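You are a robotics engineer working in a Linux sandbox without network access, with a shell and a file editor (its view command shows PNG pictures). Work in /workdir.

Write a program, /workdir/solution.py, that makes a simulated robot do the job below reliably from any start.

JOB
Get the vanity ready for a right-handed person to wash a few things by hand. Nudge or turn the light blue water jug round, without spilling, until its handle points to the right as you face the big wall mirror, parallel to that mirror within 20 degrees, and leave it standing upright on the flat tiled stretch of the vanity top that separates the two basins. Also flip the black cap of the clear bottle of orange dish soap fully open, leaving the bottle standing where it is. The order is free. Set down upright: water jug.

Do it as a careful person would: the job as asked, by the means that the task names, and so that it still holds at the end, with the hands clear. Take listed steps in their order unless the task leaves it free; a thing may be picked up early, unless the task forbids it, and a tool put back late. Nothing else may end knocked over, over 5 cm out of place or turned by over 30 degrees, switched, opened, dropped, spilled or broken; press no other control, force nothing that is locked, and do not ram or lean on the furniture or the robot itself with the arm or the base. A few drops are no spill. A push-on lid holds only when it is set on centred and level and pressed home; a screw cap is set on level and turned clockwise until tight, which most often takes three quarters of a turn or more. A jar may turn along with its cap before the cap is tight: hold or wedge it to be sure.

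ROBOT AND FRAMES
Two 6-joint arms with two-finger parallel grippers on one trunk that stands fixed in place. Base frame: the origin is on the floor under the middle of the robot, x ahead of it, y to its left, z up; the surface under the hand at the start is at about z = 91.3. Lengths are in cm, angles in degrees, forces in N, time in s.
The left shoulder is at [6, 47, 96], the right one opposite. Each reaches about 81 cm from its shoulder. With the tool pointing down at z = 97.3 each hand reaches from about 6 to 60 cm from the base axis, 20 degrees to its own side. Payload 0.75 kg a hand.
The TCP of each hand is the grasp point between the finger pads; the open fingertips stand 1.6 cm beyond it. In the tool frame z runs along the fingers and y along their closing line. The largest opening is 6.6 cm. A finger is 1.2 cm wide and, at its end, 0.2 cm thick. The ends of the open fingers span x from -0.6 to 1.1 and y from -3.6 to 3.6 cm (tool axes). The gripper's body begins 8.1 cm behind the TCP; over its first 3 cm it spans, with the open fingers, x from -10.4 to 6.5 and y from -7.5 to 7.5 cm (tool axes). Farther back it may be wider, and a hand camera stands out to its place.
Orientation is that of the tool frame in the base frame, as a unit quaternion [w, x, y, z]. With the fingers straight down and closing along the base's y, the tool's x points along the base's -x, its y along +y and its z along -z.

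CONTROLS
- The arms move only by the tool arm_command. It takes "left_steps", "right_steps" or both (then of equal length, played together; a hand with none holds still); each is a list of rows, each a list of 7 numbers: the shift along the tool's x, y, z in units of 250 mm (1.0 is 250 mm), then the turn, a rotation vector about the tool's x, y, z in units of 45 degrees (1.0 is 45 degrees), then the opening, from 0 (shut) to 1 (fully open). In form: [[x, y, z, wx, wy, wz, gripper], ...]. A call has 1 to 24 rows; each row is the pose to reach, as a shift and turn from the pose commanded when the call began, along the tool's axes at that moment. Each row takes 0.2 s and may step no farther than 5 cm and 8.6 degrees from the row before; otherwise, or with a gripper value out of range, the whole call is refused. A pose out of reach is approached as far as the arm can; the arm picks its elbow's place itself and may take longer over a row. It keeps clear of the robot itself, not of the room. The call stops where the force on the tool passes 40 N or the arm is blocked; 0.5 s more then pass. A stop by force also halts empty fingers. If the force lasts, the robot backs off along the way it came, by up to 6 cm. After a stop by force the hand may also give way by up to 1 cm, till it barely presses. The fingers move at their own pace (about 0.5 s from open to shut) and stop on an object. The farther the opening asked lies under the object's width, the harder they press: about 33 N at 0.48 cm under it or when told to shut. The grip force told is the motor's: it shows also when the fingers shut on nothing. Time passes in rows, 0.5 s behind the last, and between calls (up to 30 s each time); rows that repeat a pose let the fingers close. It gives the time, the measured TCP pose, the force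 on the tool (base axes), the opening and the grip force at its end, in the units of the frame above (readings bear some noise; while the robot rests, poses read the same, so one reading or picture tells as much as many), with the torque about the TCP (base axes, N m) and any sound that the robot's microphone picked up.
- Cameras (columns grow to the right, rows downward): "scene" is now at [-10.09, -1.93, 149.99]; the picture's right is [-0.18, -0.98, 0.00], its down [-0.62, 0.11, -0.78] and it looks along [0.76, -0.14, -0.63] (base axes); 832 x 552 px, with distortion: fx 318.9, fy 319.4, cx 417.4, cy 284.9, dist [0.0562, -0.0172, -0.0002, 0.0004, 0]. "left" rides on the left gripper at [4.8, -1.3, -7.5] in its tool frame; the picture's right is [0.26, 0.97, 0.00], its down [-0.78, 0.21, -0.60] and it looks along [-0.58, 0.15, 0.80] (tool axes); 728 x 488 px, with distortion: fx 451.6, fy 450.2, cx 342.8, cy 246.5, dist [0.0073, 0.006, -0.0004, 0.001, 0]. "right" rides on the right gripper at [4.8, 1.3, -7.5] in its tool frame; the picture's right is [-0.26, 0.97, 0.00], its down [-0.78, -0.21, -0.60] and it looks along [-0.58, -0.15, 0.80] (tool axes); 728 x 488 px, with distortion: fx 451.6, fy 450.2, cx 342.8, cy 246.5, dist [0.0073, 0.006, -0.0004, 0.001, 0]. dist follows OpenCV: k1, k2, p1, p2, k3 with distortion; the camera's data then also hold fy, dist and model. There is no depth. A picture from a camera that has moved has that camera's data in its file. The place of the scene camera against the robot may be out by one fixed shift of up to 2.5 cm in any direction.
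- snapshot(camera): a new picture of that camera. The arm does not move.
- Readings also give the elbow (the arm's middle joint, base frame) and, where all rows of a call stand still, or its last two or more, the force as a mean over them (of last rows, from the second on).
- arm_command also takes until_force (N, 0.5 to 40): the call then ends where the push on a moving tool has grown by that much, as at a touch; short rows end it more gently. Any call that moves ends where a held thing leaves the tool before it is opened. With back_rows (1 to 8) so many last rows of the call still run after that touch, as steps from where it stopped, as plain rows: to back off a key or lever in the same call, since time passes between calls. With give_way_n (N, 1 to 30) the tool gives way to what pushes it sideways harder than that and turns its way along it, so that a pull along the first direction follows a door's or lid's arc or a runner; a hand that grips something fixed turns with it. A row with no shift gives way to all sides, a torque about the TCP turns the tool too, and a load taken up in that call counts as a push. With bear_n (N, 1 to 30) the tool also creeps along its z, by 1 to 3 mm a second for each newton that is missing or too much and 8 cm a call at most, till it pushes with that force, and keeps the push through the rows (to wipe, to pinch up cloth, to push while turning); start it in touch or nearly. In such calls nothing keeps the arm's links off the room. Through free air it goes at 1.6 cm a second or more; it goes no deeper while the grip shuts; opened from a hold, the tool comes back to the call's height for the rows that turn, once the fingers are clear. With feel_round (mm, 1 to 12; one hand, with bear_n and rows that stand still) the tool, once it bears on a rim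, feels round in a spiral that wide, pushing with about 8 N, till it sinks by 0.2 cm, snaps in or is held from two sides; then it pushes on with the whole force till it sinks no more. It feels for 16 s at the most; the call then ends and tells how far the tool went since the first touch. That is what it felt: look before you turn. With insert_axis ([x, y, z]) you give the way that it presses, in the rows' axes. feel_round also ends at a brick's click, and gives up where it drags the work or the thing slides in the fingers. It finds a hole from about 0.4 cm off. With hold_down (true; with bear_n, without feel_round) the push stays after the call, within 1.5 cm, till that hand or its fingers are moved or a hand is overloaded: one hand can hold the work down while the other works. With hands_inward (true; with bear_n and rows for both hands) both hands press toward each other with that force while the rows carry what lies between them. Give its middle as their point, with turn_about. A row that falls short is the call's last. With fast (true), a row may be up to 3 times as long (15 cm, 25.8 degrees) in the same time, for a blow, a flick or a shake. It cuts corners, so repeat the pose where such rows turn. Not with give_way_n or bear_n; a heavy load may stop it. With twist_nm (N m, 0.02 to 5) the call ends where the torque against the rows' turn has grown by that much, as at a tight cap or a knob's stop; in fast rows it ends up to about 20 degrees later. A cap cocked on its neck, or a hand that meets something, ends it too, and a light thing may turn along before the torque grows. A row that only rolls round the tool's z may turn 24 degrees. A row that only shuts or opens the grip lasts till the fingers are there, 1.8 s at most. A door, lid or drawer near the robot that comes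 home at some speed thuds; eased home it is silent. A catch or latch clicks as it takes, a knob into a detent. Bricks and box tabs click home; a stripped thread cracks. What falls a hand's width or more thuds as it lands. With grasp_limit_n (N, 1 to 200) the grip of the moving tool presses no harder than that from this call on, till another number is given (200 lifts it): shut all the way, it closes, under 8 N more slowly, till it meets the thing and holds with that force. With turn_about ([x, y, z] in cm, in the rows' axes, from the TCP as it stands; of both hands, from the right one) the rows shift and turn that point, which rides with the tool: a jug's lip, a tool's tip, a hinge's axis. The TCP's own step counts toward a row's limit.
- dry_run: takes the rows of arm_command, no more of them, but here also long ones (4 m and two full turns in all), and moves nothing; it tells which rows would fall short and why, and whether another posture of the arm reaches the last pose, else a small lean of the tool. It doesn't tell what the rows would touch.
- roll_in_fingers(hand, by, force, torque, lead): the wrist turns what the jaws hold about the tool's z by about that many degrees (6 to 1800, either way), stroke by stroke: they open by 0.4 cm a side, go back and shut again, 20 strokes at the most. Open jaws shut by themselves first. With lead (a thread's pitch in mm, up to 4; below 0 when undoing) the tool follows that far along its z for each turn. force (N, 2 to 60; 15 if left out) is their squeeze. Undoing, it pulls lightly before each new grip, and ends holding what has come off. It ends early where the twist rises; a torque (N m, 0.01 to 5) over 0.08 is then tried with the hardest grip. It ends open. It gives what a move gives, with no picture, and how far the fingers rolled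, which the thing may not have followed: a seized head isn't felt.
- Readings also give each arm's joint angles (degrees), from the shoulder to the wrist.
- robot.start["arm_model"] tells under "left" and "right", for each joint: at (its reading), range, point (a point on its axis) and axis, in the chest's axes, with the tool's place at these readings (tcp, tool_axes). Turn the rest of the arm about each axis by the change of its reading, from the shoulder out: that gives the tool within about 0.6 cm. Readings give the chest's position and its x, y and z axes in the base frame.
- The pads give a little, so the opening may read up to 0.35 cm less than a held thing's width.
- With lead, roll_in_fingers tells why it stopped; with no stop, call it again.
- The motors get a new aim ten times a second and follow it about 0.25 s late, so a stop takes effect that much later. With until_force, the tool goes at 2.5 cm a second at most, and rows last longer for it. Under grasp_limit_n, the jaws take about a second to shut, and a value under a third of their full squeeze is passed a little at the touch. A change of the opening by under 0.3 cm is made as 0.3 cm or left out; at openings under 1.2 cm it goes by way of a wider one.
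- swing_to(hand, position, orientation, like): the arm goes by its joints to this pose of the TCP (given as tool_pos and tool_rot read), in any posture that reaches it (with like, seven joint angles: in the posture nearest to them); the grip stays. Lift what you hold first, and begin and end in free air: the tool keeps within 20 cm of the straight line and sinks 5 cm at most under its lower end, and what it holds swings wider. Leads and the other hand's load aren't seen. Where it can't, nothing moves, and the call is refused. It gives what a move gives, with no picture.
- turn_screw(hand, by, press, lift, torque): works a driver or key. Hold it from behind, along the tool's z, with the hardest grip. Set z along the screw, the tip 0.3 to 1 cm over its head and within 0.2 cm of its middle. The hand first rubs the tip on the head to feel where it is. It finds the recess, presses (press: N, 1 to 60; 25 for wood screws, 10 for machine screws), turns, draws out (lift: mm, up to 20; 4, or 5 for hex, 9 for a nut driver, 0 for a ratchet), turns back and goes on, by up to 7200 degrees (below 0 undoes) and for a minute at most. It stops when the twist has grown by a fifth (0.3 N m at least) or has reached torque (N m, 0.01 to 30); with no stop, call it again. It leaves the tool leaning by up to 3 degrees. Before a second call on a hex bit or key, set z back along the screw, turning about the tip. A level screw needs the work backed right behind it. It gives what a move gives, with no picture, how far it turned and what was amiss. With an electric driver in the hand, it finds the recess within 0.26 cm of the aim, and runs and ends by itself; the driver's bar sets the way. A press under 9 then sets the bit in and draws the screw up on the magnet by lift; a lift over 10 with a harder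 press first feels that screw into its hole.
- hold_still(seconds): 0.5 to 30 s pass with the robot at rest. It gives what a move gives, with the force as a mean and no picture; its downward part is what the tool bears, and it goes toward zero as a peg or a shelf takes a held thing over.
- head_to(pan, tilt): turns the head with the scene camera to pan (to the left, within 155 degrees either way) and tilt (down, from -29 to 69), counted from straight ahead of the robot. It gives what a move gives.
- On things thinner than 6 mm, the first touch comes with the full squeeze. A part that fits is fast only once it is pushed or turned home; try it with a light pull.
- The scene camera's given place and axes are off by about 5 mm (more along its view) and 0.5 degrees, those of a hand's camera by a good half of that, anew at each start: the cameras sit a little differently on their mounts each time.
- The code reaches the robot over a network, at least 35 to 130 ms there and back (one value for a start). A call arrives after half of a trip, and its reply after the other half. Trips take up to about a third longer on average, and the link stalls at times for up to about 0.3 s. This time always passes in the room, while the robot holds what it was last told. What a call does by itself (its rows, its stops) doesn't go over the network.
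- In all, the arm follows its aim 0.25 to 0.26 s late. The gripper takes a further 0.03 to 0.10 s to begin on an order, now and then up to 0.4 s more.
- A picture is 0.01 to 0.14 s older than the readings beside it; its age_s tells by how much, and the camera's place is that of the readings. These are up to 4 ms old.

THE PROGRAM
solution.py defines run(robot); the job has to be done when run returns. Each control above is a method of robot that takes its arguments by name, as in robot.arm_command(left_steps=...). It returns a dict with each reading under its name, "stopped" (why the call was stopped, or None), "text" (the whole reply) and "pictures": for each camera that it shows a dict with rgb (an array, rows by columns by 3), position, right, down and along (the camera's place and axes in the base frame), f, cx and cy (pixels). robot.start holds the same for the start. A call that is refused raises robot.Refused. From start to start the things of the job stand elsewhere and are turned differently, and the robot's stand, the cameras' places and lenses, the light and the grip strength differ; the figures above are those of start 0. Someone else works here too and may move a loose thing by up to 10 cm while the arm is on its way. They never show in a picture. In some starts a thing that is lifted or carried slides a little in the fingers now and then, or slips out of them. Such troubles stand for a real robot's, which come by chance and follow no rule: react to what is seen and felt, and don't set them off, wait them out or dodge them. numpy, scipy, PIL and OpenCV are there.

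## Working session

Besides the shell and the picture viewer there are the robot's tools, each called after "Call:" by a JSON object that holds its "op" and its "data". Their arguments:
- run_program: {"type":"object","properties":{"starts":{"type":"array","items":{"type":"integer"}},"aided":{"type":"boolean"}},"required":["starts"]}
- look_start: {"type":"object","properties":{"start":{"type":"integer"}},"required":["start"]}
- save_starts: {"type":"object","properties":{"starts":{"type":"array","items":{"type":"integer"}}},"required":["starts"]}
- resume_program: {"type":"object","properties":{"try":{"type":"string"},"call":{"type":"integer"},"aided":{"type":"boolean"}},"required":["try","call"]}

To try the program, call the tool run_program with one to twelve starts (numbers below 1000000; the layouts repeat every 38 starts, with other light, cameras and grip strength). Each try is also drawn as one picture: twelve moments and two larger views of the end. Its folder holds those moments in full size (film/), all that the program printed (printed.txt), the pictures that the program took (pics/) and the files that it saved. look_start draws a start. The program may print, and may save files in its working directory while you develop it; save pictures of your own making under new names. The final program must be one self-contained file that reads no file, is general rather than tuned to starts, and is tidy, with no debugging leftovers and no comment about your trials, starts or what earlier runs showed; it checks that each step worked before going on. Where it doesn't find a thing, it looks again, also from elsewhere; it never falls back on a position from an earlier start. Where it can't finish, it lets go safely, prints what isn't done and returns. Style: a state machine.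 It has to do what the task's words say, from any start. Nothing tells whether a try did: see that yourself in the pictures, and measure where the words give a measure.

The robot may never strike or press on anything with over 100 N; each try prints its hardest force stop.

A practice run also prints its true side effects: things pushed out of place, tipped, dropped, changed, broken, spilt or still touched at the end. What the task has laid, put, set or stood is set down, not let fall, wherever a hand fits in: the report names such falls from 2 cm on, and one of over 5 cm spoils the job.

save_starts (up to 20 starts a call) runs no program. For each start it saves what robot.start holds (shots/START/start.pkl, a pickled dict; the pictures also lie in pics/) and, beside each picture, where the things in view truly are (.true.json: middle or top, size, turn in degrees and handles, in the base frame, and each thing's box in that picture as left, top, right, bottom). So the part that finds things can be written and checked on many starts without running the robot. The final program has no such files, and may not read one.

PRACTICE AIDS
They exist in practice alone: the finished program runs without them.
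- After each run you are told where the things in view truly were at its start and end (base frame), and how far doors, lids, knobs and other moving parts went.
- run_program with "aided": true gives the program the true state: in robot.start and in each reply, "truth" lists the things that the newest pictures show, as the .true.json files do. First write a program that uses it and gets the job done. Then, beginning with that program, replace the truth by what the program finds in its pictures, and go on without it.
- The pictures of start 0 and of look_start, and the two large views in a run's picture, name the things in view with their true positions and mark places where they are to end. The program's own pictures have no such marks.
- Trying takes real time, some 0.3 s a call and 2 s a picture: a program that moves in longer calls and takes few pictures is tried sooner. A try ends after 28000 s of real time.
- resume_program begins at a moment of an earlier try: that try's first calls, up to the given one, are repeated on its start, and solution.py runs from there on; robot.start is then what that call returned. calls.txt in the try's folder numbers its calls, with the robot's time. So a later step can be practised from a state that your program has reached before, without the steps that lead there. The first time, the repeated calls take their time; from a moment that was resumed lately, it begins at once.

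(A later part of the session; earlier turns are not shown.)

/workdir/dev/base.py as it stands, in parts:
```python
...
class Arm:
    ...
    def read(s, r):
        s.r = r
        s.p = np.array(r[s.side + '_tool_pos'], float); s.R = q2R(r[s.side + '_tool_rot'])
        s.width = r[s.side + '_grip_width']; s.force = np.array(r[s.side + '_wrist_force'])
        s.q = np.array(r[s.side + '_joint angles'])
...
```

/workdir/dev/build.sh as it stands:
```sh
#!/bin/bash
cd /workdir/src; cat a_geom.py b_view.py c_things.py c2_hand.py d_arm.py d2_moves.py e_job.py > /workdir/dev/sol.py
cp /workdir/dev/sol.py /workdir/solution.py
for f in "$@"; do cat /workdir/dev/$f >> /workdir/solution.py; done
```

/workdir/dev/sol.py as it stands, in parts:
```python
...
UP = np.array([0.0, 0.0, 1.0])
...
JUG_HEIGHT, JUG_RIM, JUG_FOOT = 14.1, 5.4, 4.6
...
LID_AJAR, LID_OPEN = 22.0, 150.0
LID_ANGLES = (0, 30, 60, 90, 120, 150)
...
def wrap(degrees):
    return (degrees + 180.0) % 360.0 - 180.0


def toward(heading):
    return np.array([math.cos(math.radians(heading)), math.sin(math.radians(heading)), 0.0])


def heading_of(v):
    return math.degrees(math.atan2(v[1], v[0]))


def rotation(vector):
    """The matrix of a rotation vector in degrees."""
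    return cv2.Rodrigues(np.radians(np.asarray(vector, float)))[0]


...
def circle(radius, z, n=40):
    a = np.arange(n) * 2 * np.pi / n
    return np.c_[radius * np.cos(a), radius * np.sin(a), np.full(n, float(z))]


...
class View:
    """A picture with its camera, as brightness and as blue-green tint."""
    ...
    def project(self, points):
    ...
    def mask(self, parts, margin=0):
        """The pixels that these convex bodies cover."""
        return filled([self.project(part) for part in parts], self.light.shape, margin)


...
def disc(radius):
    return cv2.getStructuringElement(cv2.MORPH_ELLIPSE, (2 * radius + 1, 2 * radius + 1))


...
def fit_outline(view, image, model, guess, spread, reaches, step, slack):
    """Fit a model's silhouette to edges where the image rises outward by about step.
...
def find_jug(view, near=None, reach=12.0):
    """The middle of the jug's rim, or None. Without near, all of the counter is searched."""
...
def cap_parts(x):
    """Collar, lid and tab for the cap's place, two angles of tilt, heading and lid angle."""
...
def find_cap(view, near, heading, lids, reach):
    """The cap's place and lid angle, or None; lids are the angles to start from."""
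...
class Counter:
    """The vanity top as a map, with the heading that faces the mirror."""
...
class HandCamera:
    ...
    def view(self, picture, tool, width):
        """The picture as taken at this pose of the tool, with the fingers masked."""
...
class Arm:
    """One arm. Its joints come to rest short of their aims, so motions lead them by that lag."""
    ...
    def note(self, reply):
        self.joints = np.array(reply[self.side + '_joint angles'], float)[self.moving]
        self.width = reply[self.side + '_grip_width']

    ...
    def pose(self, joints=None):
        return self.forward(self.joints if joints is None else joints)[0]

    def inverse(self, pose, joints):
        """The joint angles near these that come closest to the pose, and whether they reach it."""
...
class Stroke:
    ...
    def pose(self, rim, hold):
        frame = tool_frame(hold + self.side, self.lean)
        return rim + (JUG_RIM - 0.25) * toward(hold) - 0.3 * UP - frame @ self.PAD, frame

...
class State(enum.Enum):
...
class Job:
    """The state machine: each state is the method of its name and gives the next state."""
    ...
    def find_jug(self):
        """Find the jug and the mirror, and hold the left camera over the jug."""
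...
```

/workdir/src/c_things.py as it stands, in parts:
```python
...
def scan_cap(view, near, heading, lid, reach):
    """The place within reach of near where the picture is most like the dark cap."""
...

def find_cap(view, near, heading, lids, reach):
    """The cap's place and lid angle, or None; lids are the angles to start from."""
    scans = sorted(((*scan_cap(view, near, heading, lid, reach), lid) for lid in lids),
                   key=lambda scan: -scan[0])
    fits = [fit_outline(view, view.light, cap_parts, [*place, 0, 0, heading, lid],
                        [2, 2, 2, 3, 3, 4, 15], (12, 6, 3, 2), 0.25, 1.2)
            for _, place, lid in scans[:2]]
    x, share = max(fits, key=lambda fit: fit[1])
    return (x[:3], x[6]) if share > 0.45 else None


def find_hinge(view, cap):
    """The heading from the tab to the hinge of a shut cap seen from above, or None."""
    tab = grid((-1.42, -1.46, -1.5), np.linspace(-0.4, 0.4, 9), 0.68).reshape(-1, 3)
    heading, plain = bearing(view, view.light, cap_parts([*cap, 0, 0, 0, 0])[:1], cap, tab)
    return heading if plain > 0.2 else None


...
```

View /workdir/view/a.png

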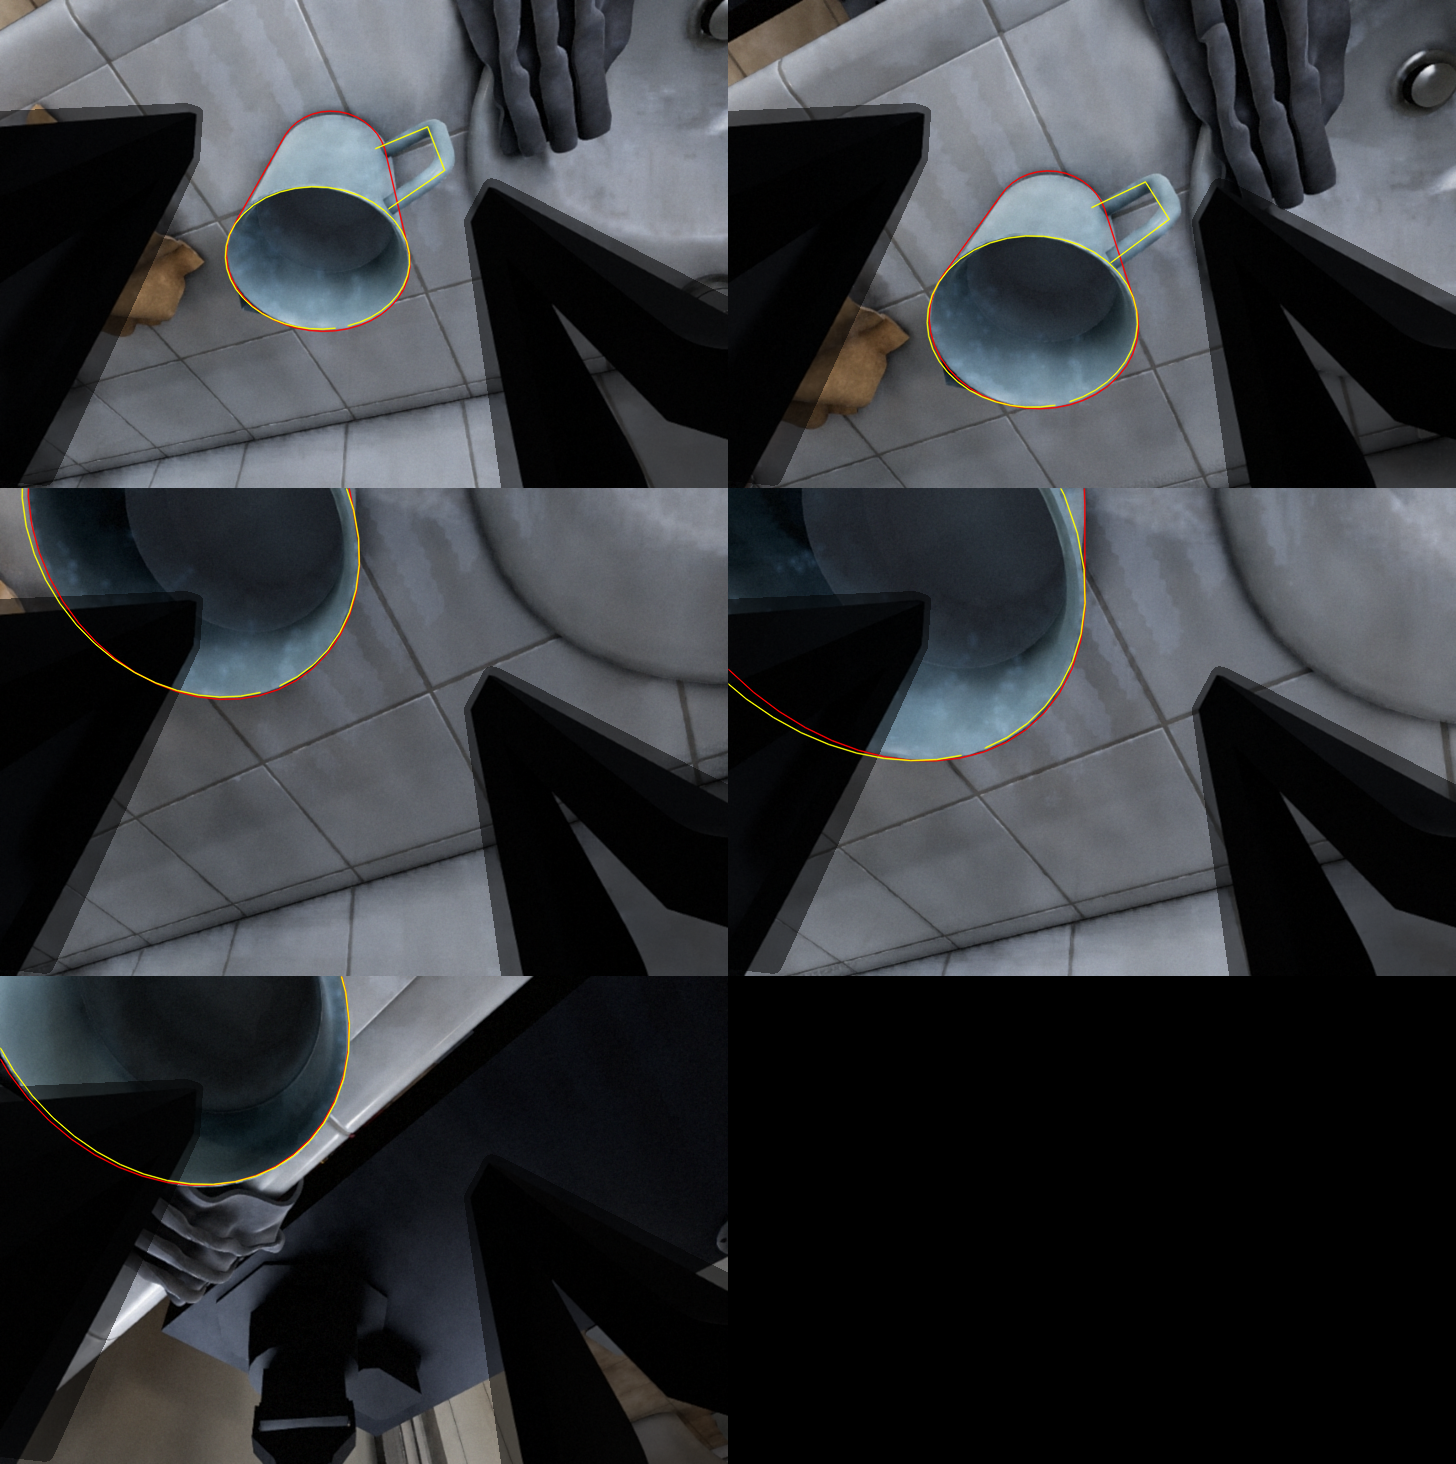

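```bash
cd /workdir/dev; cat > tv5.py <<'E'
import pickle,sys,time,json
import sol
from sol import *
from PIL import Image
np.set_printoptions(precision=2,suppress=True,linewidth=200)
class R: pass
def model(x):
    foot,neck,nz,rim=x[5:9]
    P=[np.vstack([circle(rim,0),circle(neck,-nz)]),np.vstack([circle(neck,-nz),circle(foot,-JUG_HEIGHT)])]
    return [p@rotation([x[3],x[4],0]).T+x[:3] for p in P]
ims=[]
log=pickle.load(open(f'/workdir/runs/015_start0/log.pkl','rb'))
r=R(); r.start=pickle.load(open('/workdir/shots/0/start.pkl','rb'))
a=Arm(r,'left')
for tag,rep in log:
    if 'left_joint angles' in rep: a.note(rep)
    p=rep.get('pictures',{}).get('left')
    if p is None or 'over' not in tag: continue
    v=a.camera.view(p,a.pose(),a.width)
    c=find_jug(v,np.array([44.,22,105.4]),8)
    bl=np.maximum(v.tint,np.percentile(v.tint,35))
    x,sh=fit_outline(v,-bl,model,[*c,0,0,4.6,4.9,3,5.4],[5,5,5,5,5,1,1,.01,.001],(8,5,3,2,2),0.04,1.5); print(x,sh)
    im=cv2.resize(p['rgb'],None,fx=3,fy=3,interpolation=cv2.INTER_CUBIC)
    for part in model(x): cv2.polylines(im,[cv2.convexHull(((v.project(part)*3+1)*16).astype('int32'))],True,(255,0,0),1,cv2.LINE_AA,4)
    e=np.array([[r_,0,z] for r_,z in [(5.0, -2.0), (9.3, -2.5), (9.3, -9.5), (4.7, -10.2)]])@rotation(104*UP).T@rotation([x[3],x[4],0]).T+x[:3]
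    cv2.polylines(im,[((v.project(e)*3+1)*16).astype('int32')],False,(255,255,0),1,cv2.LINE_AA,4)
    ims.append(im[250:1300,550:1450])
Image.fromarray(np.hstack(ims)).save('/workdir/view/a.png')
X=[]
for s in range(38):
    st=pickle.load(open(f'/workdir/shots/{s}/start.pkl','rb')); v=View(st['pictures']['scene'])
    c=find_jug(v); bl=np.maximum(v.tint,np.percentile(v.tint,35)); c=c+(105.4-c[2])*(c-v.position)/(c-v.position)[2]
    x,sh=fit_outline(v,-bl,model,[*c,0,0,4.6,4.9,3,5.4],[5,5,.01,.1,.1,1,1,.01,1],(4,3,2,2),0.04,1.5); X.append([*x,sh])
print(np.median(X,0),np.std(X,0))
print([t for t in json.load(open(f'/workdir/shots/0/pics/000_scene.true.json'))['things'] if t['name']=='water jug'])
E
python3 tv5.py
```

```text
[ 44.7   22.33 106.53   2.43  -2.09   4.37   5.27   3.     5.4 ] 0.6335403726708074
[ 44.54  22.   106.31   3.19  -2.89   4.61   5.1    3.     5.4 ] 0.6020942408376964
[ 45.5   15.56 105.4    0.01   0.     5.08   5.47   3.     5.71   0.9 ] [8.31 4.84 0.   0.01 0.   0.21 0.23 0.   0.12 0.07]
[{'name': 'water jug', 'centre': [43.4, 22.8, 98.3], 'size': [15.9, 10.8, 14.1], 'yaw': 104.0, 'tilt': 0, 'foot_top_z': [91.3, 105.4], 'box': [205, 288, 298, 369]}]
```

View /workdir/view/a.png

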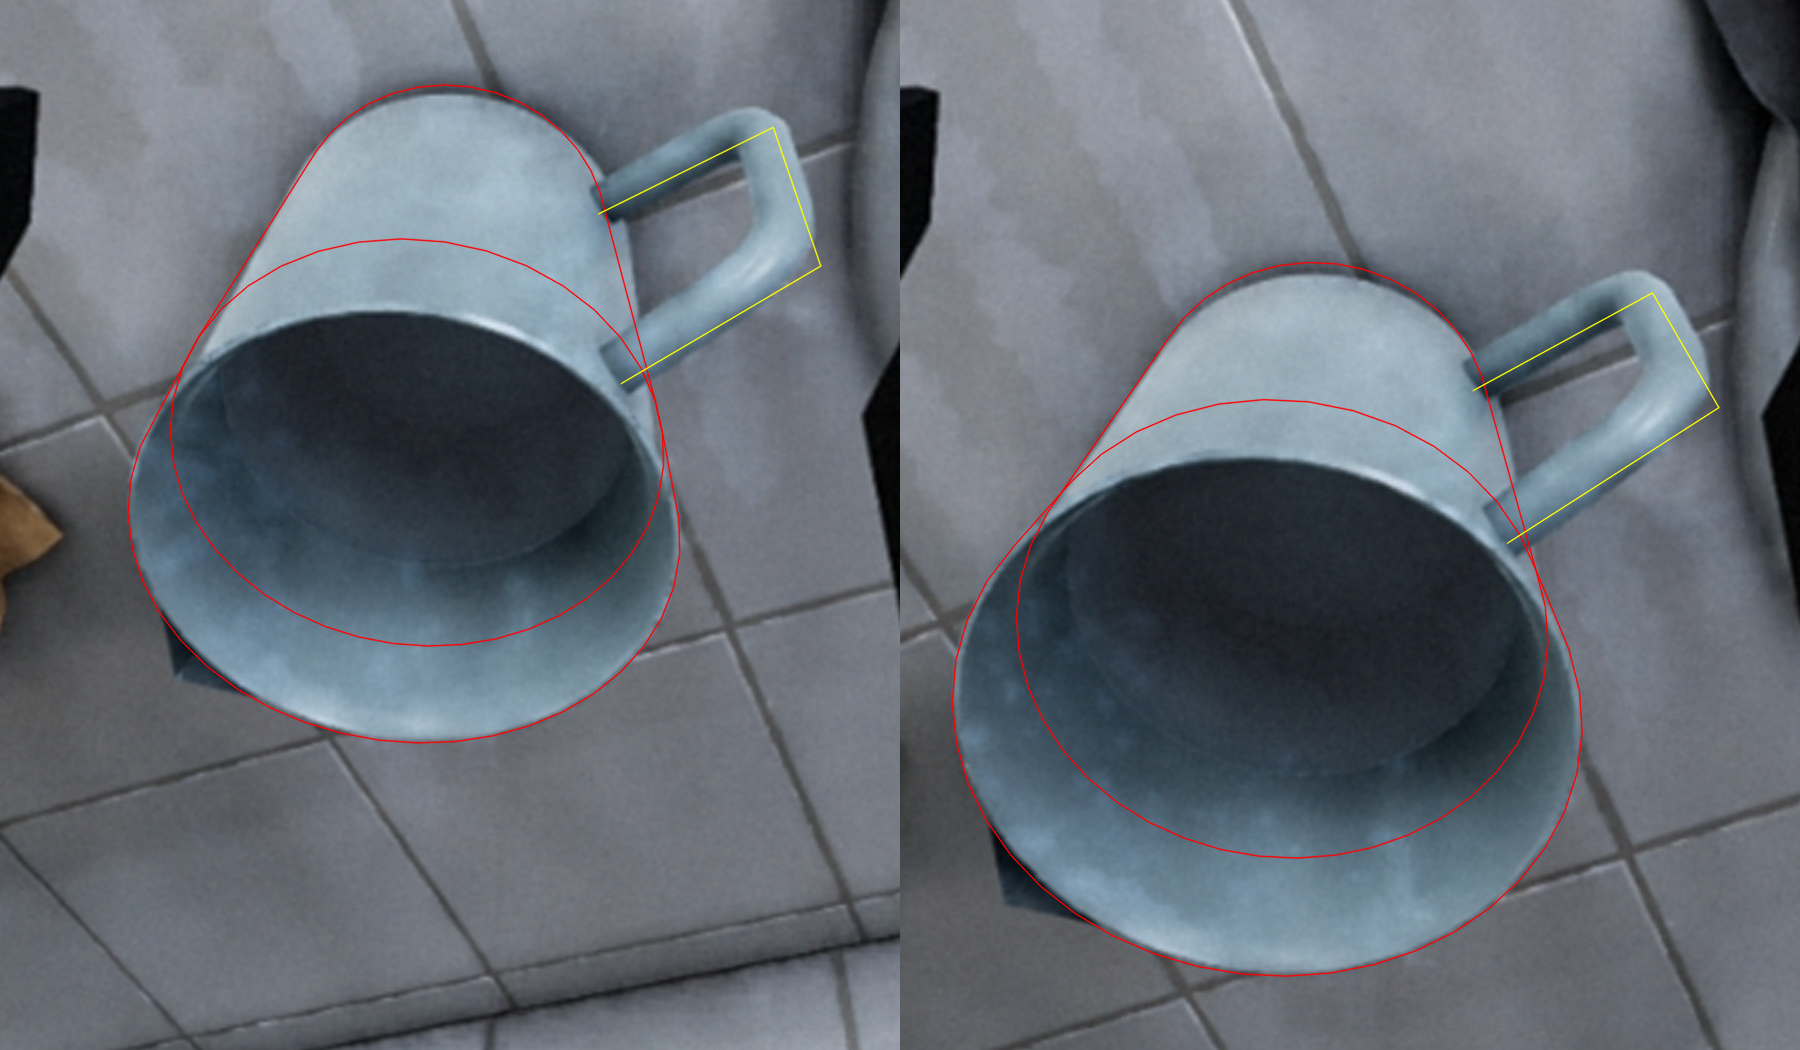

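```bash
cd /workdir/src; sed -i 's/^JUG_HEIGHT, JUG_RIM, JUG_FOOT = .*/JUG_HEIGHT, JUG_RIM, JUG_FOOT = 14.1, 5.45, 4.7/; s/^JUG_HANDLE = .*/JUG_HANDLE = [(5.0, -2.8), (8.9, -3.3), (8.9, -10.0), (4.8, -11.0)]/' a_geom.py; cd ../dev; bash build.sh; cat > tv6.py <<'E'
import pickle,sys,time
import sol
from sol import *
from PIL import Image
np.set_printoptions(precision=2,suppress=True,linewidth=200)
class R: pass
_fit=sol.fit_outline; fits=[]
def fo(*a,**k):
    r=_fit(*a,**k); fits.append(r); return r
sol.fit_outline=fo
ims=[]
for run in ('013_start0','014_start0'):
  log=pickle.load(open(f'/workdir/runs/{run}/log.pkl','rb'))
  r=R(); r.start=pickle.load(open('/workdir/shots/0/start.pkl','rb'))
  a=Arm(r,'right')
  for tag,rep in log:
    if 'left_joint angles' in rep: a.note(rep)
    p=rep.get('pictures',{}).get('right')
    if p is None or a.width<6: continue
    v=a.camera.view(p,a.pose(),a.width)
    T={t['name']:t for t in rep['truth']}
    bt=np.array(T['dish soap bottle']['centre'])+9.5*UP
    fits.clear(); t0=time.time()
    seen=find_cap(v,bt,28,LID_ANGLES,7 if tag=='far' else 3.5)
    x,sh=max(fits,key=lambda f:f[1])
    print(run,tag,x[:3]-bt,x[3:],[round(f[1],2) for f in fits],[round(f[0][6]) for f in fits],'true',T.get('dish soap bottle lid',{}).get('now'),round(time.time()-t0,1))
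    im=p['rgb'].copy(); im=(255*(im/255.)**.6).astype('uint8'); im[v.usable==0]//=2
    for part in cap_parts(x): cv2.polylines(im,[cv2.convexHull((v.project(part)*16).astype('int32'))],True,(255,0,0),1,cv2.LINE_AA,4)
    c=v.project(x[:3]).astype(int); im=np.pad(im,((200,200),(200,200),(0,0)))[c[1]+50:c[1]+350,c[0]+50:c[0]+350]
    ims.append(im)
ims+=[ims[0]*0]*5
Image.fromarray(np.vstack([np.hstack(ims[i:i+6]) for i in range(0,len(ims)-5,6)])).save('/workdir/view/a.png')
E
python3 tv6.py
```

```text
013_start0 far [-0.17  0.33  0.89] [ 1.17 -1.14 27.65  1.17] [np.float64(1.0), np.float64(1.0)] [1, 2] true -0.0 2.3
013_start0 near [-0.04 -0.45  0.97] [-0.35  0.5  28.11 -1.91] [np.float64(0.65), np.float64(0.65)] [-2, -1] true -0.0 2.7
013_start0 open [0.02 0.01 0.71] [ 1.61 -0.42 28.56  0.  ] [np.float64(0.64), np.float64(0.44)] [0, 31] true -0.0 3.1
013_start0 side [ 0.2  -0.34  0.92] [ 0.4  -2.31 27.55  0.93] [np.float64(0.93), np.float64(0.85)] [1, 12] true -0.0 2.9
013_start0 side [ 0.24 -0.48  0.8 ] [ 2.17 -2.22 31.65 -0.24] [np.float64(0.78), np.float64(0.55)] [0, 36] true -0.0 2.9
014_start0 far [-0.21  0.37  0.94] [ 1.23 -1.12 27.54  1.05] [np.float64(1.0), np.float64(1.0)] [1, 2] true -0.0 2.4
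014_start0 near [-0.01 -0.51  0.94] [ 0.04  0.24 28.19 -1.69] [np.float64(0.66), np.float64(0.66)] [-2, 0] true -0.0 2.6
014_start0 open [0.02 0.06 0.78] [ 1.66 -0.15 28.13  0.  ] [np.float64(0.62), np.float64(0.58)] [0, 102] true 150.0 3.4
014_start0 side [ 0.32 -0.19  0.55] [-0.47  0.11 28.63 -7.22] [np.float64(0.8), np.float64(0.89)] [156, -7] true 150.0 3.0
014_start0 side [ 0.25 -0.13  0.41] [  0.75  -1.07  27.56 -18.45] [np.float64(0.68), np.float64(0.79)] [154, -18] true 150.0 2.8
```

View /workdir/view/a.png

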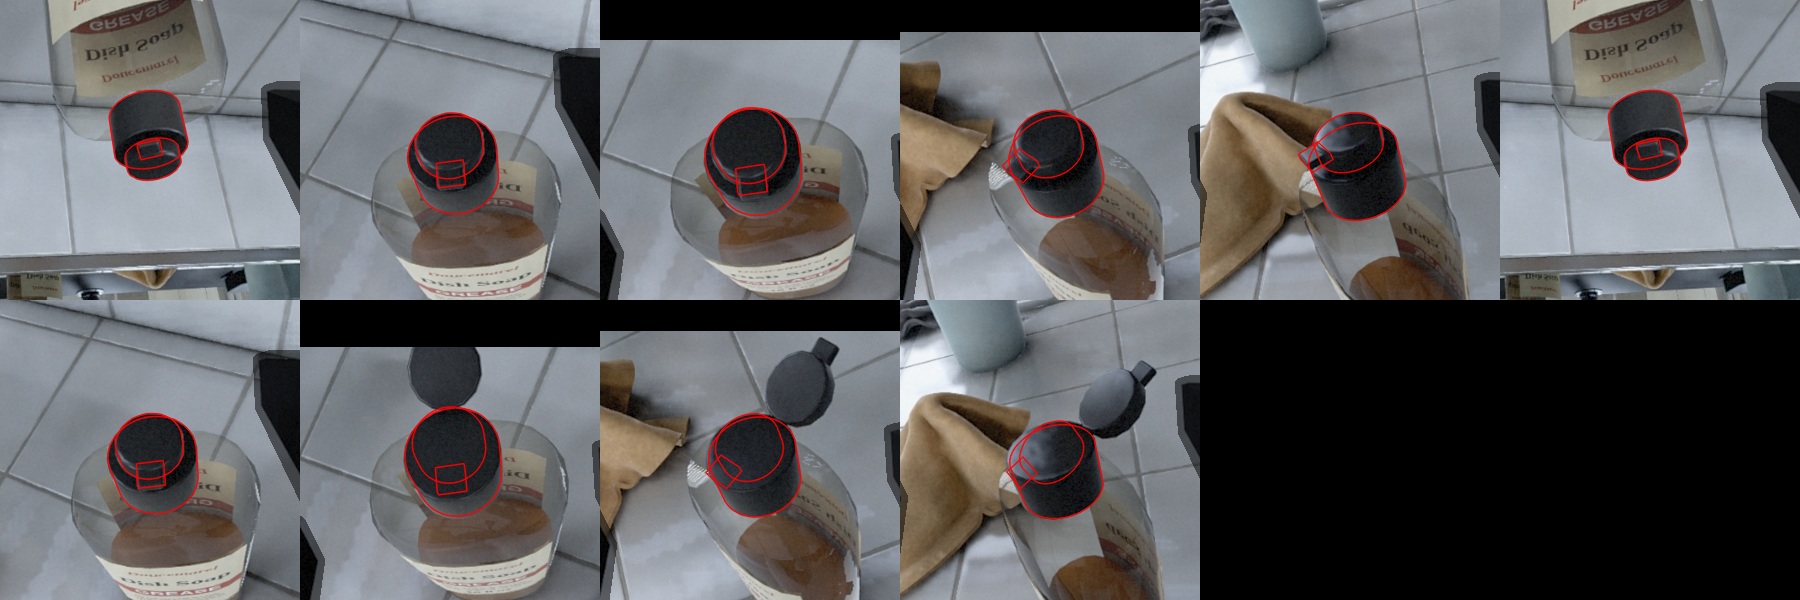

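```bash
cd /workdir/src; python3 - <<'E'
s=open('c_things.py').read()
old=s[s.index('def find_cap('):s.index('def find_hinge(')]
new='''def scan_lid(view, x):
    """The lid angle at which the cap covers the most of dark and the least of bright pixels."""
    collar = view.mask(cap_parts(x)[:1])
    around = (cv2.dilate(collar, disc(25)) > collar) & (view.usable > 0)
    dark, bright = np.percentile(view.light[collar > 0], 60), np.percentile(view.light[around], 60)
    darkness = np.clip((dark + 0.65 * (bright - dark) - view.light) / 0.15, -1, 1) * view.usable
    return max(range(0, int(LID_OPEN) + 10, 5),
               key=lambda lid: (darkness * view.mask(cap_parts([*x[:6], lid]))).sum() - 0.5 * lid)


def find_cap(view, near, heading, lids, reach):
    """The cap's place and lid angle, or None; lids are the angles to start from."""
    def fit(x, reaches):
        return fit_outline(view, view.light, cap_parts, x, [2, 2, 2, 3, 3, 4, 15], reaches, 0.25, 1.2)

    (score, place), lid = max(((scan_cap(view, near, heading, lid, reach), lid) for lid in lids),
                              key=lambda scan: scan[0][0])
    if score < 0.1:
        return None
    x, share = fit([*place, 0, 0, heading, lid], (12, 6, 3, 2))
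    if share > 0.3:
        x, share = fit([*x[:3], 0, 0, heading, scan_lid(view, x)], (6, 3, 2))
    return (x[:3], x[6]) if share > 0.45 else None


'''
s=s.replace(old,new)
open('c_things.py','w').write(s)
E
cd ../dev; bash build.sh; sed -i 's/x,sh=max(fits,key=lambda f:f\[1\])/x,sh=fits[-1]/; s/ or a.width<6: continue/ or (a.width<6 and tag not in ("ajar","before push")): continue/' tv6.py; python3 tv6.py
```

```text
013_start0 far [-0.16  0.33  0.9 ] [ 1.21 -1.1  27.55  1.08] [np.float64(1.0), np.float64(1.0)] [1, 1] true -0.0 2.3
013_start0 near [-0.04 -0.46  0.99] [-0.16  0.51 28.51 -2.07] [np.float64(0.65), np.float64(0.63)] [-2, -2] true -0.0 2.7
013_start0 ajar [-0.09 -0.13  0.9 ] [ 0.65  0.35 28.75 -1.6 ] [np.float64(0.69), np.float64(0.67)] [-1, -2] true -0.0 3.0
013_start0 before push [-0.07 -0.1   0.79] [ 0.93 -0.8  27.5  -2.03] [np.float64(0.83), np.float64(0.84)] [-2, -2] true -0.0 3.2
013_start0 open [0.03 0.02 0.69] [ 1.66 -0.82 28.67  0.  ] [np.float64(0.64), np.float64(0.61)] [0, 0] true -0.0 3.0
013_start0 side [ 0.2  -0.34  0.91] [ 1.1  -2.32 30.56  0.46] [np.float64(0.93), np.float64(0.94)] [1, 0] true -0.0 3.2
013_start0 side [ 0.23 -0.48  0.81] [ 2.27 -2.49 29.12 -0.08] [np.float64(0.78), np.float64(0.79)] [0, 0] true -0.0 3.0
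014_start0 far [-0.21  0.37  0.93] [ 1.1  -0.96 27.74  1.24] [np.float64(1.0), np.float64(1.0)] [1, 1] true -0.0 2.4
014_start0 near [-0.03 -0.52  0.96] [ 0.14 -0.14 28.44 -1.63] [np.float64(0.66), np.float64(0.65)] [-2, -2] true -0.0 2.5
014_start0 ajar [-0.08 -0.17  0.97] [ 0.5   0.48 29.15 28.53] [np.float64(0.61), np.float64(0.61)] [29, 29] true 31.3 3.3
014_start0 before push [-0.14 -0.21  0.87] [ 1.72 -1.77 28.66 29.66] [np.float64(0.79), np.float64(0.82)] [29, 30] true 31.3 3.4
014_start0 open [-0.02  0.02  0.82] [  2.37  -0.88  27.29 164.91] [np.float64(0.62), np.float64(0.72)] [0, 165] true 150.0 2.9
014_start0 side [ 0.25 -0.41  0.84] [  2.19  -1.76  27.22 155.87] [np.float64(0.8), np.float64(0.78)] [156, 156] true 150.0 3.3
014_start0 side [ 0.23 -0.44  0.68] [  3.96  -2.76  25.92 153.97] [np.float64(0.68), np.float64(0.67)] [154, 154] true 150.0 3.2
```

View /workdir/view/a.png

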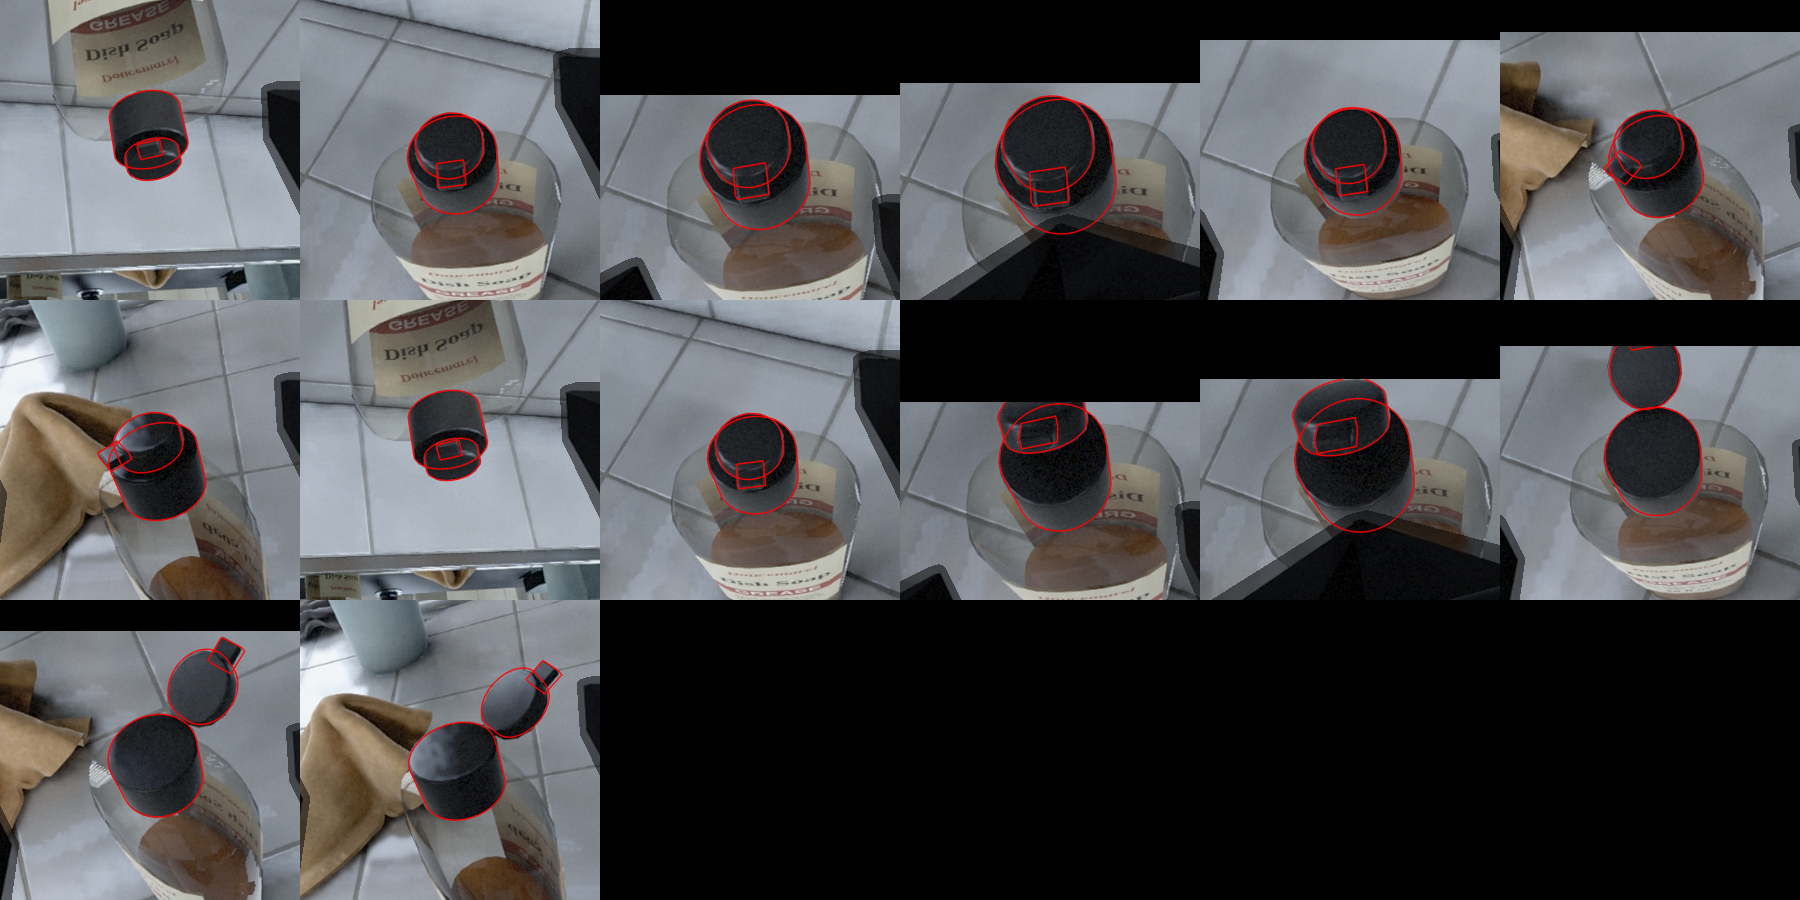

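```bash
cd /workdir/dev; cat > mock.py <<'E'
import pickle,sys,time,json,io,contextlib
import sol
from sol import *
from multiprocessing import Pool
np.set_printoptions(precision=1,suppress=True,linewidth=220)
real_jug=sol.find_jug; real_handle=sol.find_handle
BODY=np.array([[x,y,z] for x in(-6.5,0,6.5) for y in(-5,0,5) for z in(-8.1,-11)]+[[0.3,y*w,z] for y in(-1,1) for w,z in((3.4,1.6),(4,-1),(5,-4))]+[[7,0,-6],[7,0,-12],[0,0,-20]])
class Mock:
    class Refused(Exception): pass
    def __init__(s,n,dj=(0,0),db=(0,0),dh=0):
        s.start=pickle.load(open(f'/workdir/shots/{n}/start.pkl','rb'))
        T={t['name']:t for t in json.load(open(f'/workdir/shots/{n}/pics/000_scene.true.json'))['things']}
        j=T['water jug']; s.rim=np.array(j['centre'])-1.7*toward(j['yaw'])+[*dj,0]; s.rim[2]=105.4; s.rim0=s.rim.copy(); s.handle=j['yaw']; s.cap=np.array(T['dish soap bottle']['centre'])+9.5*UP+[*db,0]; s.lid=0; s.hinge=28+dh
        s.A={k:Arm(s,k) for k in('left','right')}; s.rows=0; s.held=None; s.clear={}; s.notes=[]
    def arm_command(s,**k):
        (key,rows),=k.items(); side=key[:-6]; a=s.A[side]; P,F=a.aim; prev=np.zeros(7)
        import inspect
        names=[f.function for f in inspect.stack(0)]; state=[n for n in names if n.upper() in State.__members__][0]; how='travel' if 'travel' in names else 'other'
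        for r in rows:
            r=np.array(r); assert np.linalg.norm(r[:3]-prev[:3])*25<5.001; prev=r
            a.aim=P+F@r[:3]*25,F@rotation(r[3:6]*45); j,ok=a.inverse(a.aim,a.joints)
            if not ok: s.notes.append('short '+state)
            if np.abs(j-a.joints).max()>20: s.notes.append(f'jump {state} {np.abs(j-a.joints).max():.0f}')
            a.joints=j; a.width=r[6]*6.6; s.rows+=1
            if how=='travel':
                pts=BODY@a.aim[1].T+a.aim[0]
                dj=np.hypot(np.maximum(np.linalg.norm((pts-s.rim)[:,:2],axis=1)-5.5,0),np.maximum(pts[:,2]-105.4,0)).min()
                db=np.hypot(np.maximum(np.linalg.norm((pts-s.cap)[:,:2],axis=1)-2.0,0),np.maximum(pts[:,2]-s.cap[2]-1.5,0)).min()
                s.clear[state]=min(s.clear.get(state,99),dj,db)
        w=a.width
        if w<.1: w=0.27 if side=='left' else 1.9
        return {'stopped':None,side+'_joint angles':list(np.insert(a.joints,2,0)),side+'_grip_width':w}
    def snapshot(s,camera): return {'pictures':{camera:s.start['pictures'][camera]}}
def one(args):
    n=args[0]; m=Mock(*args)
    sol.Arm.look=lambda self:'hand'
    sol.find_jug=lambda v,near=None,reach=0: m.rim.copy()
    sol.find_handle=lambda v,rim: m.handle
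    sol.find_bottle=lambda v: m.cap.copy()
    sol.find_cap=lambda v,*a:(m.cap.copy(),m.lid)
    sol.find_hinge=lambda v,c:m.hinge
    class J(Job):
        def turn_jug(s):
            k=s.stroke; m.notes.append(f'[turn {k.turn:.0f} slide {k.slide[:2]} lean {k.lean} hold {wrap(k.hold-s.handle):.0f} side {k.side}]')
            m.rim=m.rim+k.slide; m.handle+=k.turn; return Job.turn_jug(s)
        def lever_lid(s):
            m.lid=s.lever.stroke; m.notes.append(f'[lever {s.lever.stroke} skew {wrap(heading_of(s.lever.ahead)-m.hinge):.0f} j {s.right.joints}]'); return Job.lever_lid(s)
        def push_lid(s): m.lid=150; return Job.push_lid(s)
    room=sol.Counter.room; cache={}
    def room2(c,v,rim):
        if 'r' not in cache: cache['r']=room(c,v,m.rim0-[*(args[1] if len(args)>1 else (0,0)),0])[1]
        return (c.places-rim)*[1,1,0],cache['r']
    sol.Counter.room=room2
    o=io.StringIO(); t0=time.time()
    with contextlib.redirect_stdout(o): J(m).run()
    sol.Counter.room=room
    bad=[l for l in o.getvalue().splitlines() if l.split(':')[0].isupper() or 'NOT' in l]
    return f'{args} {time.time()-t0:.0f}s rows {m.rows} {" ".join(dict.fromkeys(m.notes))} low {({k:round(float(v),1) for k,v in m.clear.items() if v<2.5})} {list(dict.fromkeys(bad))}'
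if __name__=='__main__':
    cases=eval(sys.argv[1]) if len(sys.argv)>1 else [(n,) for n in range(38)]
    with Pool(4) as p:
        for l in p.imap(one,cases): print(l,flush=True)
E
nproc; OMP_NUM_THREADS=1 timeout 550 python3 mock.py
```

```text
2
(0,) 7s rows 383 [turn 166 slide [ 0.2 -0.2] lean 0 hold -90 side -90] [lever 34 skew 4 j [ 17.2   6.   96.9  44.2  19.2 130.9]] low {'inspect_cap': 1.2, 'check_lid': 1.3} []
(1,) 6s rows 315 [turn 70 slide [ 0.1 -1. ] lean 0 hold -90 side 90] [lever 32 skew 0 j [ 10.1  11.8  90.3  52.3  20.7 122.2]] low {'inspect_cap': 1.3, 'check_lid': 1.4} []
(2,) 7s rows 348 [turn 99 slide [-0.2 -0.1] lean 0 hold -90 side 90] [lever 34 skew 0 j [ 11.7   3.1 100.6  48.4  19.7 126.1]] low {'inspect_cap': 1.2, 'check_lid': 1.5} []
(3,) 6s rows 369 [turn -78 slide [ 1.3 -0.2] lean 0 hold 90 side -90] [lever 34 skew 4 j [ 17.2   6.   96.9  44.1  19.1 131. ]] low {'inspect_cap': 1.2, 'check_lid': 1.1} []
(4,) 6s rows 354 [turn 48 slide [ 3.9 -2.7] lean 0 hold 90 side 90] [lever 34 skew 0 j [ 11.7   3.1 100.6  48.4  19.7 126.1]] low {'inspect_cap': 1.2, 'check_lid': 1.5} []
(5,) 6s rows 346 [turn -152 slide [1.3 0.3] lean 0 hold 90 side -90] [lever 34 skew 4 j [ 17.2   6.   96.9  44.2  19.1 130.9]] low {'inspect_cap': 1.2, 'check_lid': 1.1} []
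(6,) 8s rows 377 [turn 153 slide [0.2 0.2] lean 12 hold -90 side -90] [lever 34 skew 0 j [ 11.7   3.1 100.6  48.5  19.7 126. ]] low {'inspect_cap': 1.2, 'check_lid': 1.5} []
(7,) 7s rows 356 [turn 55 slide [-0.2  0.2] lean 0 hold -90 side 90] [lever 34 skew 4 j [ 17.2   6.   96.8  44.1  19.2 130.9]] low {'inspect_cap': 1.2, 'check_lid': 1.2} []
(8,) 6s rows 368 [turn -65 slide [1.6 0.6] lean 0 hold 90 side -90] [lever 34 skew 0 j [ 11.6   3.1 100.6  48.5  19.7 126. ]] low {'inspect_cap': 1.2, 'check_lid': 1.2} []
(9,) 6s rows 355 [turn -54 slide [-0.  -0.1] lean 0 hold 90 side -90] [lever 34 skew 0 j [ 11.6   3.1 100.6  48.5  19.7 126. ]] low {'inspect_cap': 1.2, 'check_lid': 1.5} []
(10,) 6s rows 373 [turn 125 slide [ 0.7 -0.5] lean 0 hold -50 side 90] [lever 34 skew 4 j [ 17.2   6.   96.9  44.1  19.1 131. ]] low {'inspect_cap': 1.2, 'check_lid': 1.1} []
(11,) 7s rows 333 [turn -109 slide [0.  0.2] lean 0 hold 130 side -90] [lever 32 skew 0 j [ 10.1  11.8  90.2  52.1  20.7 122.3]] low {'inspect_cap': 1.3, 'check_lid': 1.1} []
(12,) 7s rows 356 [turn -109 slide [-0.4  0.8] lean 0 hold 130 side -90] [lever 28 skew 0 j [ 16.8  13.9  87.7  38.7  16.3 137.9]] low {'inspect_cap': 1.4, 'check_lid': 1.0} []
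(13,) 7s rows 353 [turn -87 slide [-0.1 -0.3] lean 0 hold -110 side 90] [lever 34 skew 4 j [ 17.3   6.   96.8  44.   19.2 131.1]] low {'inspect_cap': 1.2, 'check_lid': 1.2} []
(14,) 7s rows 395 [turn 135 slide [-0.   0.1] lean 0 hold -90 side -90] [lever 34 skew 0 j [  3.4  10.9  90.6  54.3  27.3 117.7]] low {'inspect_cap': 1.1, 'check_lid': 1.6} []
(15,) 6s rows 316 [turn -41 slide [-0.4  0.6] lean 0 hold -130 side 90] [lever 34 skew 0 j [ 11.7   3.1 100.5  48.4  19.7 126.1]] low {'inspect_cap': 1.2, 'check_lid': 1.4} []
(16,) 8s rows 406 [turn -179 slide [-11.2  -5.2] lean 24 hold 70 side -90] [lever 34 skew 0 j [ 11.7   3.1 100.7  48.5  19.6 125.9]] low {'inspect_cap': 1.2, 'check_lid': 1.3} []
(17,) 7s rows 370 [turn -68 slide [0.1 1. ] lean 0 hold 90 side -90] [lever 34 skew 4 j [ 17.3   6.   96.9  44.1  19.1 131. ]] low {'inspect_cap': 1.2, 'check_lid': 1.2} []
(18,) 7s rows 386 [turn -115 slide [0.6 0.3] lean 0 hold 90 side -90] [lever 34 skew 0 j [ 11.7   3.1 100.6  48.5  19.7 126. ]] low {'inspect_cap': 1.2, 'check_lid': 1.3} []
(19,) 7s rows 363 [turn 47 slide [-0.9 -1.7] lean 0 hold -90 side -90] [lever 32 skew 0 j [ 10.1  11.8  90.4  52.3  20.7 122.2]] low {'inspect_cap': 1.3, 'check_lid': 1.3} []
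(20,) 7s rows 348 [turn -175 slide [0.2 0.3] lean 0 hold 90 side -90] [lever 34 skew 0 j [ 11.7   3.1 100.6  48.5  19.6 126. ]] low {'inspect_cap': 1.2, 'check_lid': 1.2} []
(21,) 8s rows 382 [turn 141 slide [-2.5  5.1] lean 12 hold -70 side -90] [lever 28 skew 0 j [ 16.8  13.9  87.7  38.7  16.3 137.9]] low {'inspect_cap': 1.4, 'check_lid': 1.0} []
(22,) 7s rows 387 [turn 178 slide [ 0.2 -0. ] lean 0 hold -70 side -90] [lever 32 skew 0 j [ 10.2  11.8  90.3  52.1  20.7 122.4]] low {'inspect_cap': 1.3, 'check_lid': 1.4} []
(23,) 7s rows 345 [turn -68 slide [1.4 1. ] lean 0 hold 90 side -90] [lever 34 skew 12 j [ 20.6  10.3  91.6  49.1  23.1 124.5]] low {'inspect_cap': 1.1, 'check_lid': 1.1} []
(24,) 7s rows 338 [turn -102 slide [2.6 0.2] lean 0 hold 90 side -90] [lever 34 skew 0 j [  3.8   1.9 102.1  58.   25.6 113.6]] low {'inspect_cap': 1.2, 'check_lid': 1.9} []
(25,) 7s rows 359 [turn 40 slide [0.7 0.1] lean 0 hold 90 side 90] [lever 34 skew 0 j [ 11.7   3.1 100.6  48.5  19.6 125.9]] low {'inspect_cap': 1.2, 'check_lid': 1.5} []
(26,) 10s rows 473 [turn -88 slide [-0.5  3.6] lean 0 hold 90 side 90] [turn -88 slide [0. 0.] lean 12 hold 110 side -90] [lever 32 skew 0 j [ 10.1  11.8  90.3  52.2  20.7 122.3]] low {'inspect_cap': 1.3, 'check_lid': 1.4} []
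(27,) 8s rows 363 [turn -147 slide [-8.   1.5] lean 12 hold 90 side -90] [lever 34 skew 0 j [ 11.7   3.1 100.7  48.5  19.6 125.9]] low {'inspect_cap': 1.2, 'check_lid': 1.4} []
(28,) 7s rows 332 [turn 86 slide [-0.6  0.8] lean 0 hold -90 side 90] [lever 34 skew 12 j [ 20.6  10.3  91.5  49.   23.1 124.7]] low {'inspect_cap': 1.1, 'check_lid': 1.2} []
(29,) 7s rows 338 [turn -120 slide [-0.1  0. ] lean 0 hold 90 side -90] [lever 34 skew 4 j [ 17.2   6.   96.9  44.1  19.1 131. ]] low {'inspect_cap': 1.2, 'check_lid': 1.0} []
(30,) 8s rows 379 [turn 135 slide [-3.   1.4] lean 36 hold -110 side -90] [lever 34 skew 4 j [ 17.2   6.   96.9  44.2  19.2 130.9]] low {'inspect_cap': 1.2, 'check_lid': 1.2} []
(31,) 8s rows 360 [turn 99 slide [-2.5  1.4] lean 24 hold -130 side -90] [lever 34 skew 0 j [ 11.7   3.1 100.6  48.4  19.7 126.1]] low {'inspect_cap': 1.2, 'check_lid': 1.4} []
(32,) 9s rows 465 [turn 72 slide [-9.2  5.4] lean -24 hold -50 side 90] [turn 72 slide [0. 0.] lean 0 hold -90 side 90] [lever 34 skew 0 j [ 11.7   3.1 100.6  48.4  19.6 126.1]] low {'inspect_cap': 1.2, 'check_lid': 1.3} []
(33,) 7s rows 352 [turn -85 slide [-2.1  1.4] lean 12 hold 130 side -90] [lever 34 skew 0 j [ 11.7   3.1 100.6  48.5  19.7 125.9]] low {'inspect_cap': 1.2, 'check_lid': 1.5} []
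(34,) 6s rows 334 [turn -56 slide [ 0.  -0.7] lean 0 hold 90 side -90] [lever 34 skew 0 j [ 11.7   3.1 100.6  48.4  19.7 126. ]] low {'inspect_cap': 1.2, 'check_lid': 1.6} []
(35,) 7s rows 348 [turn -92 slide [-0.7 -0.6] lean 24 hold -110 side 90] [lever 34 skew 0 j [  3.9   1.9 102.1  57.9  25.6 113.8]] low {'inspect_cap': 1.2, 'check_lid': 1.9} []
(36,) 4s rows 360 [turn 107 slide [-0.1 -0.4] lean 12 hold -110 side -90] [lever 34 skew 0 j [ 11.7   3.1 100.6  48.4  19.7 126. ]] low {'inspect_cap': 1.2, 'check_lid': 1.4} []
(37,) 4s rows 381 [turn -166 slide [-11.9  -4.4] lean 36 hold 70 side -90] [lever 28 skew 0 j [ 16.8  13.9  87.7  38.7  16.3 137.9]] low {'inspect_cap': 1.4, 'check_lid': 0.9} []
```

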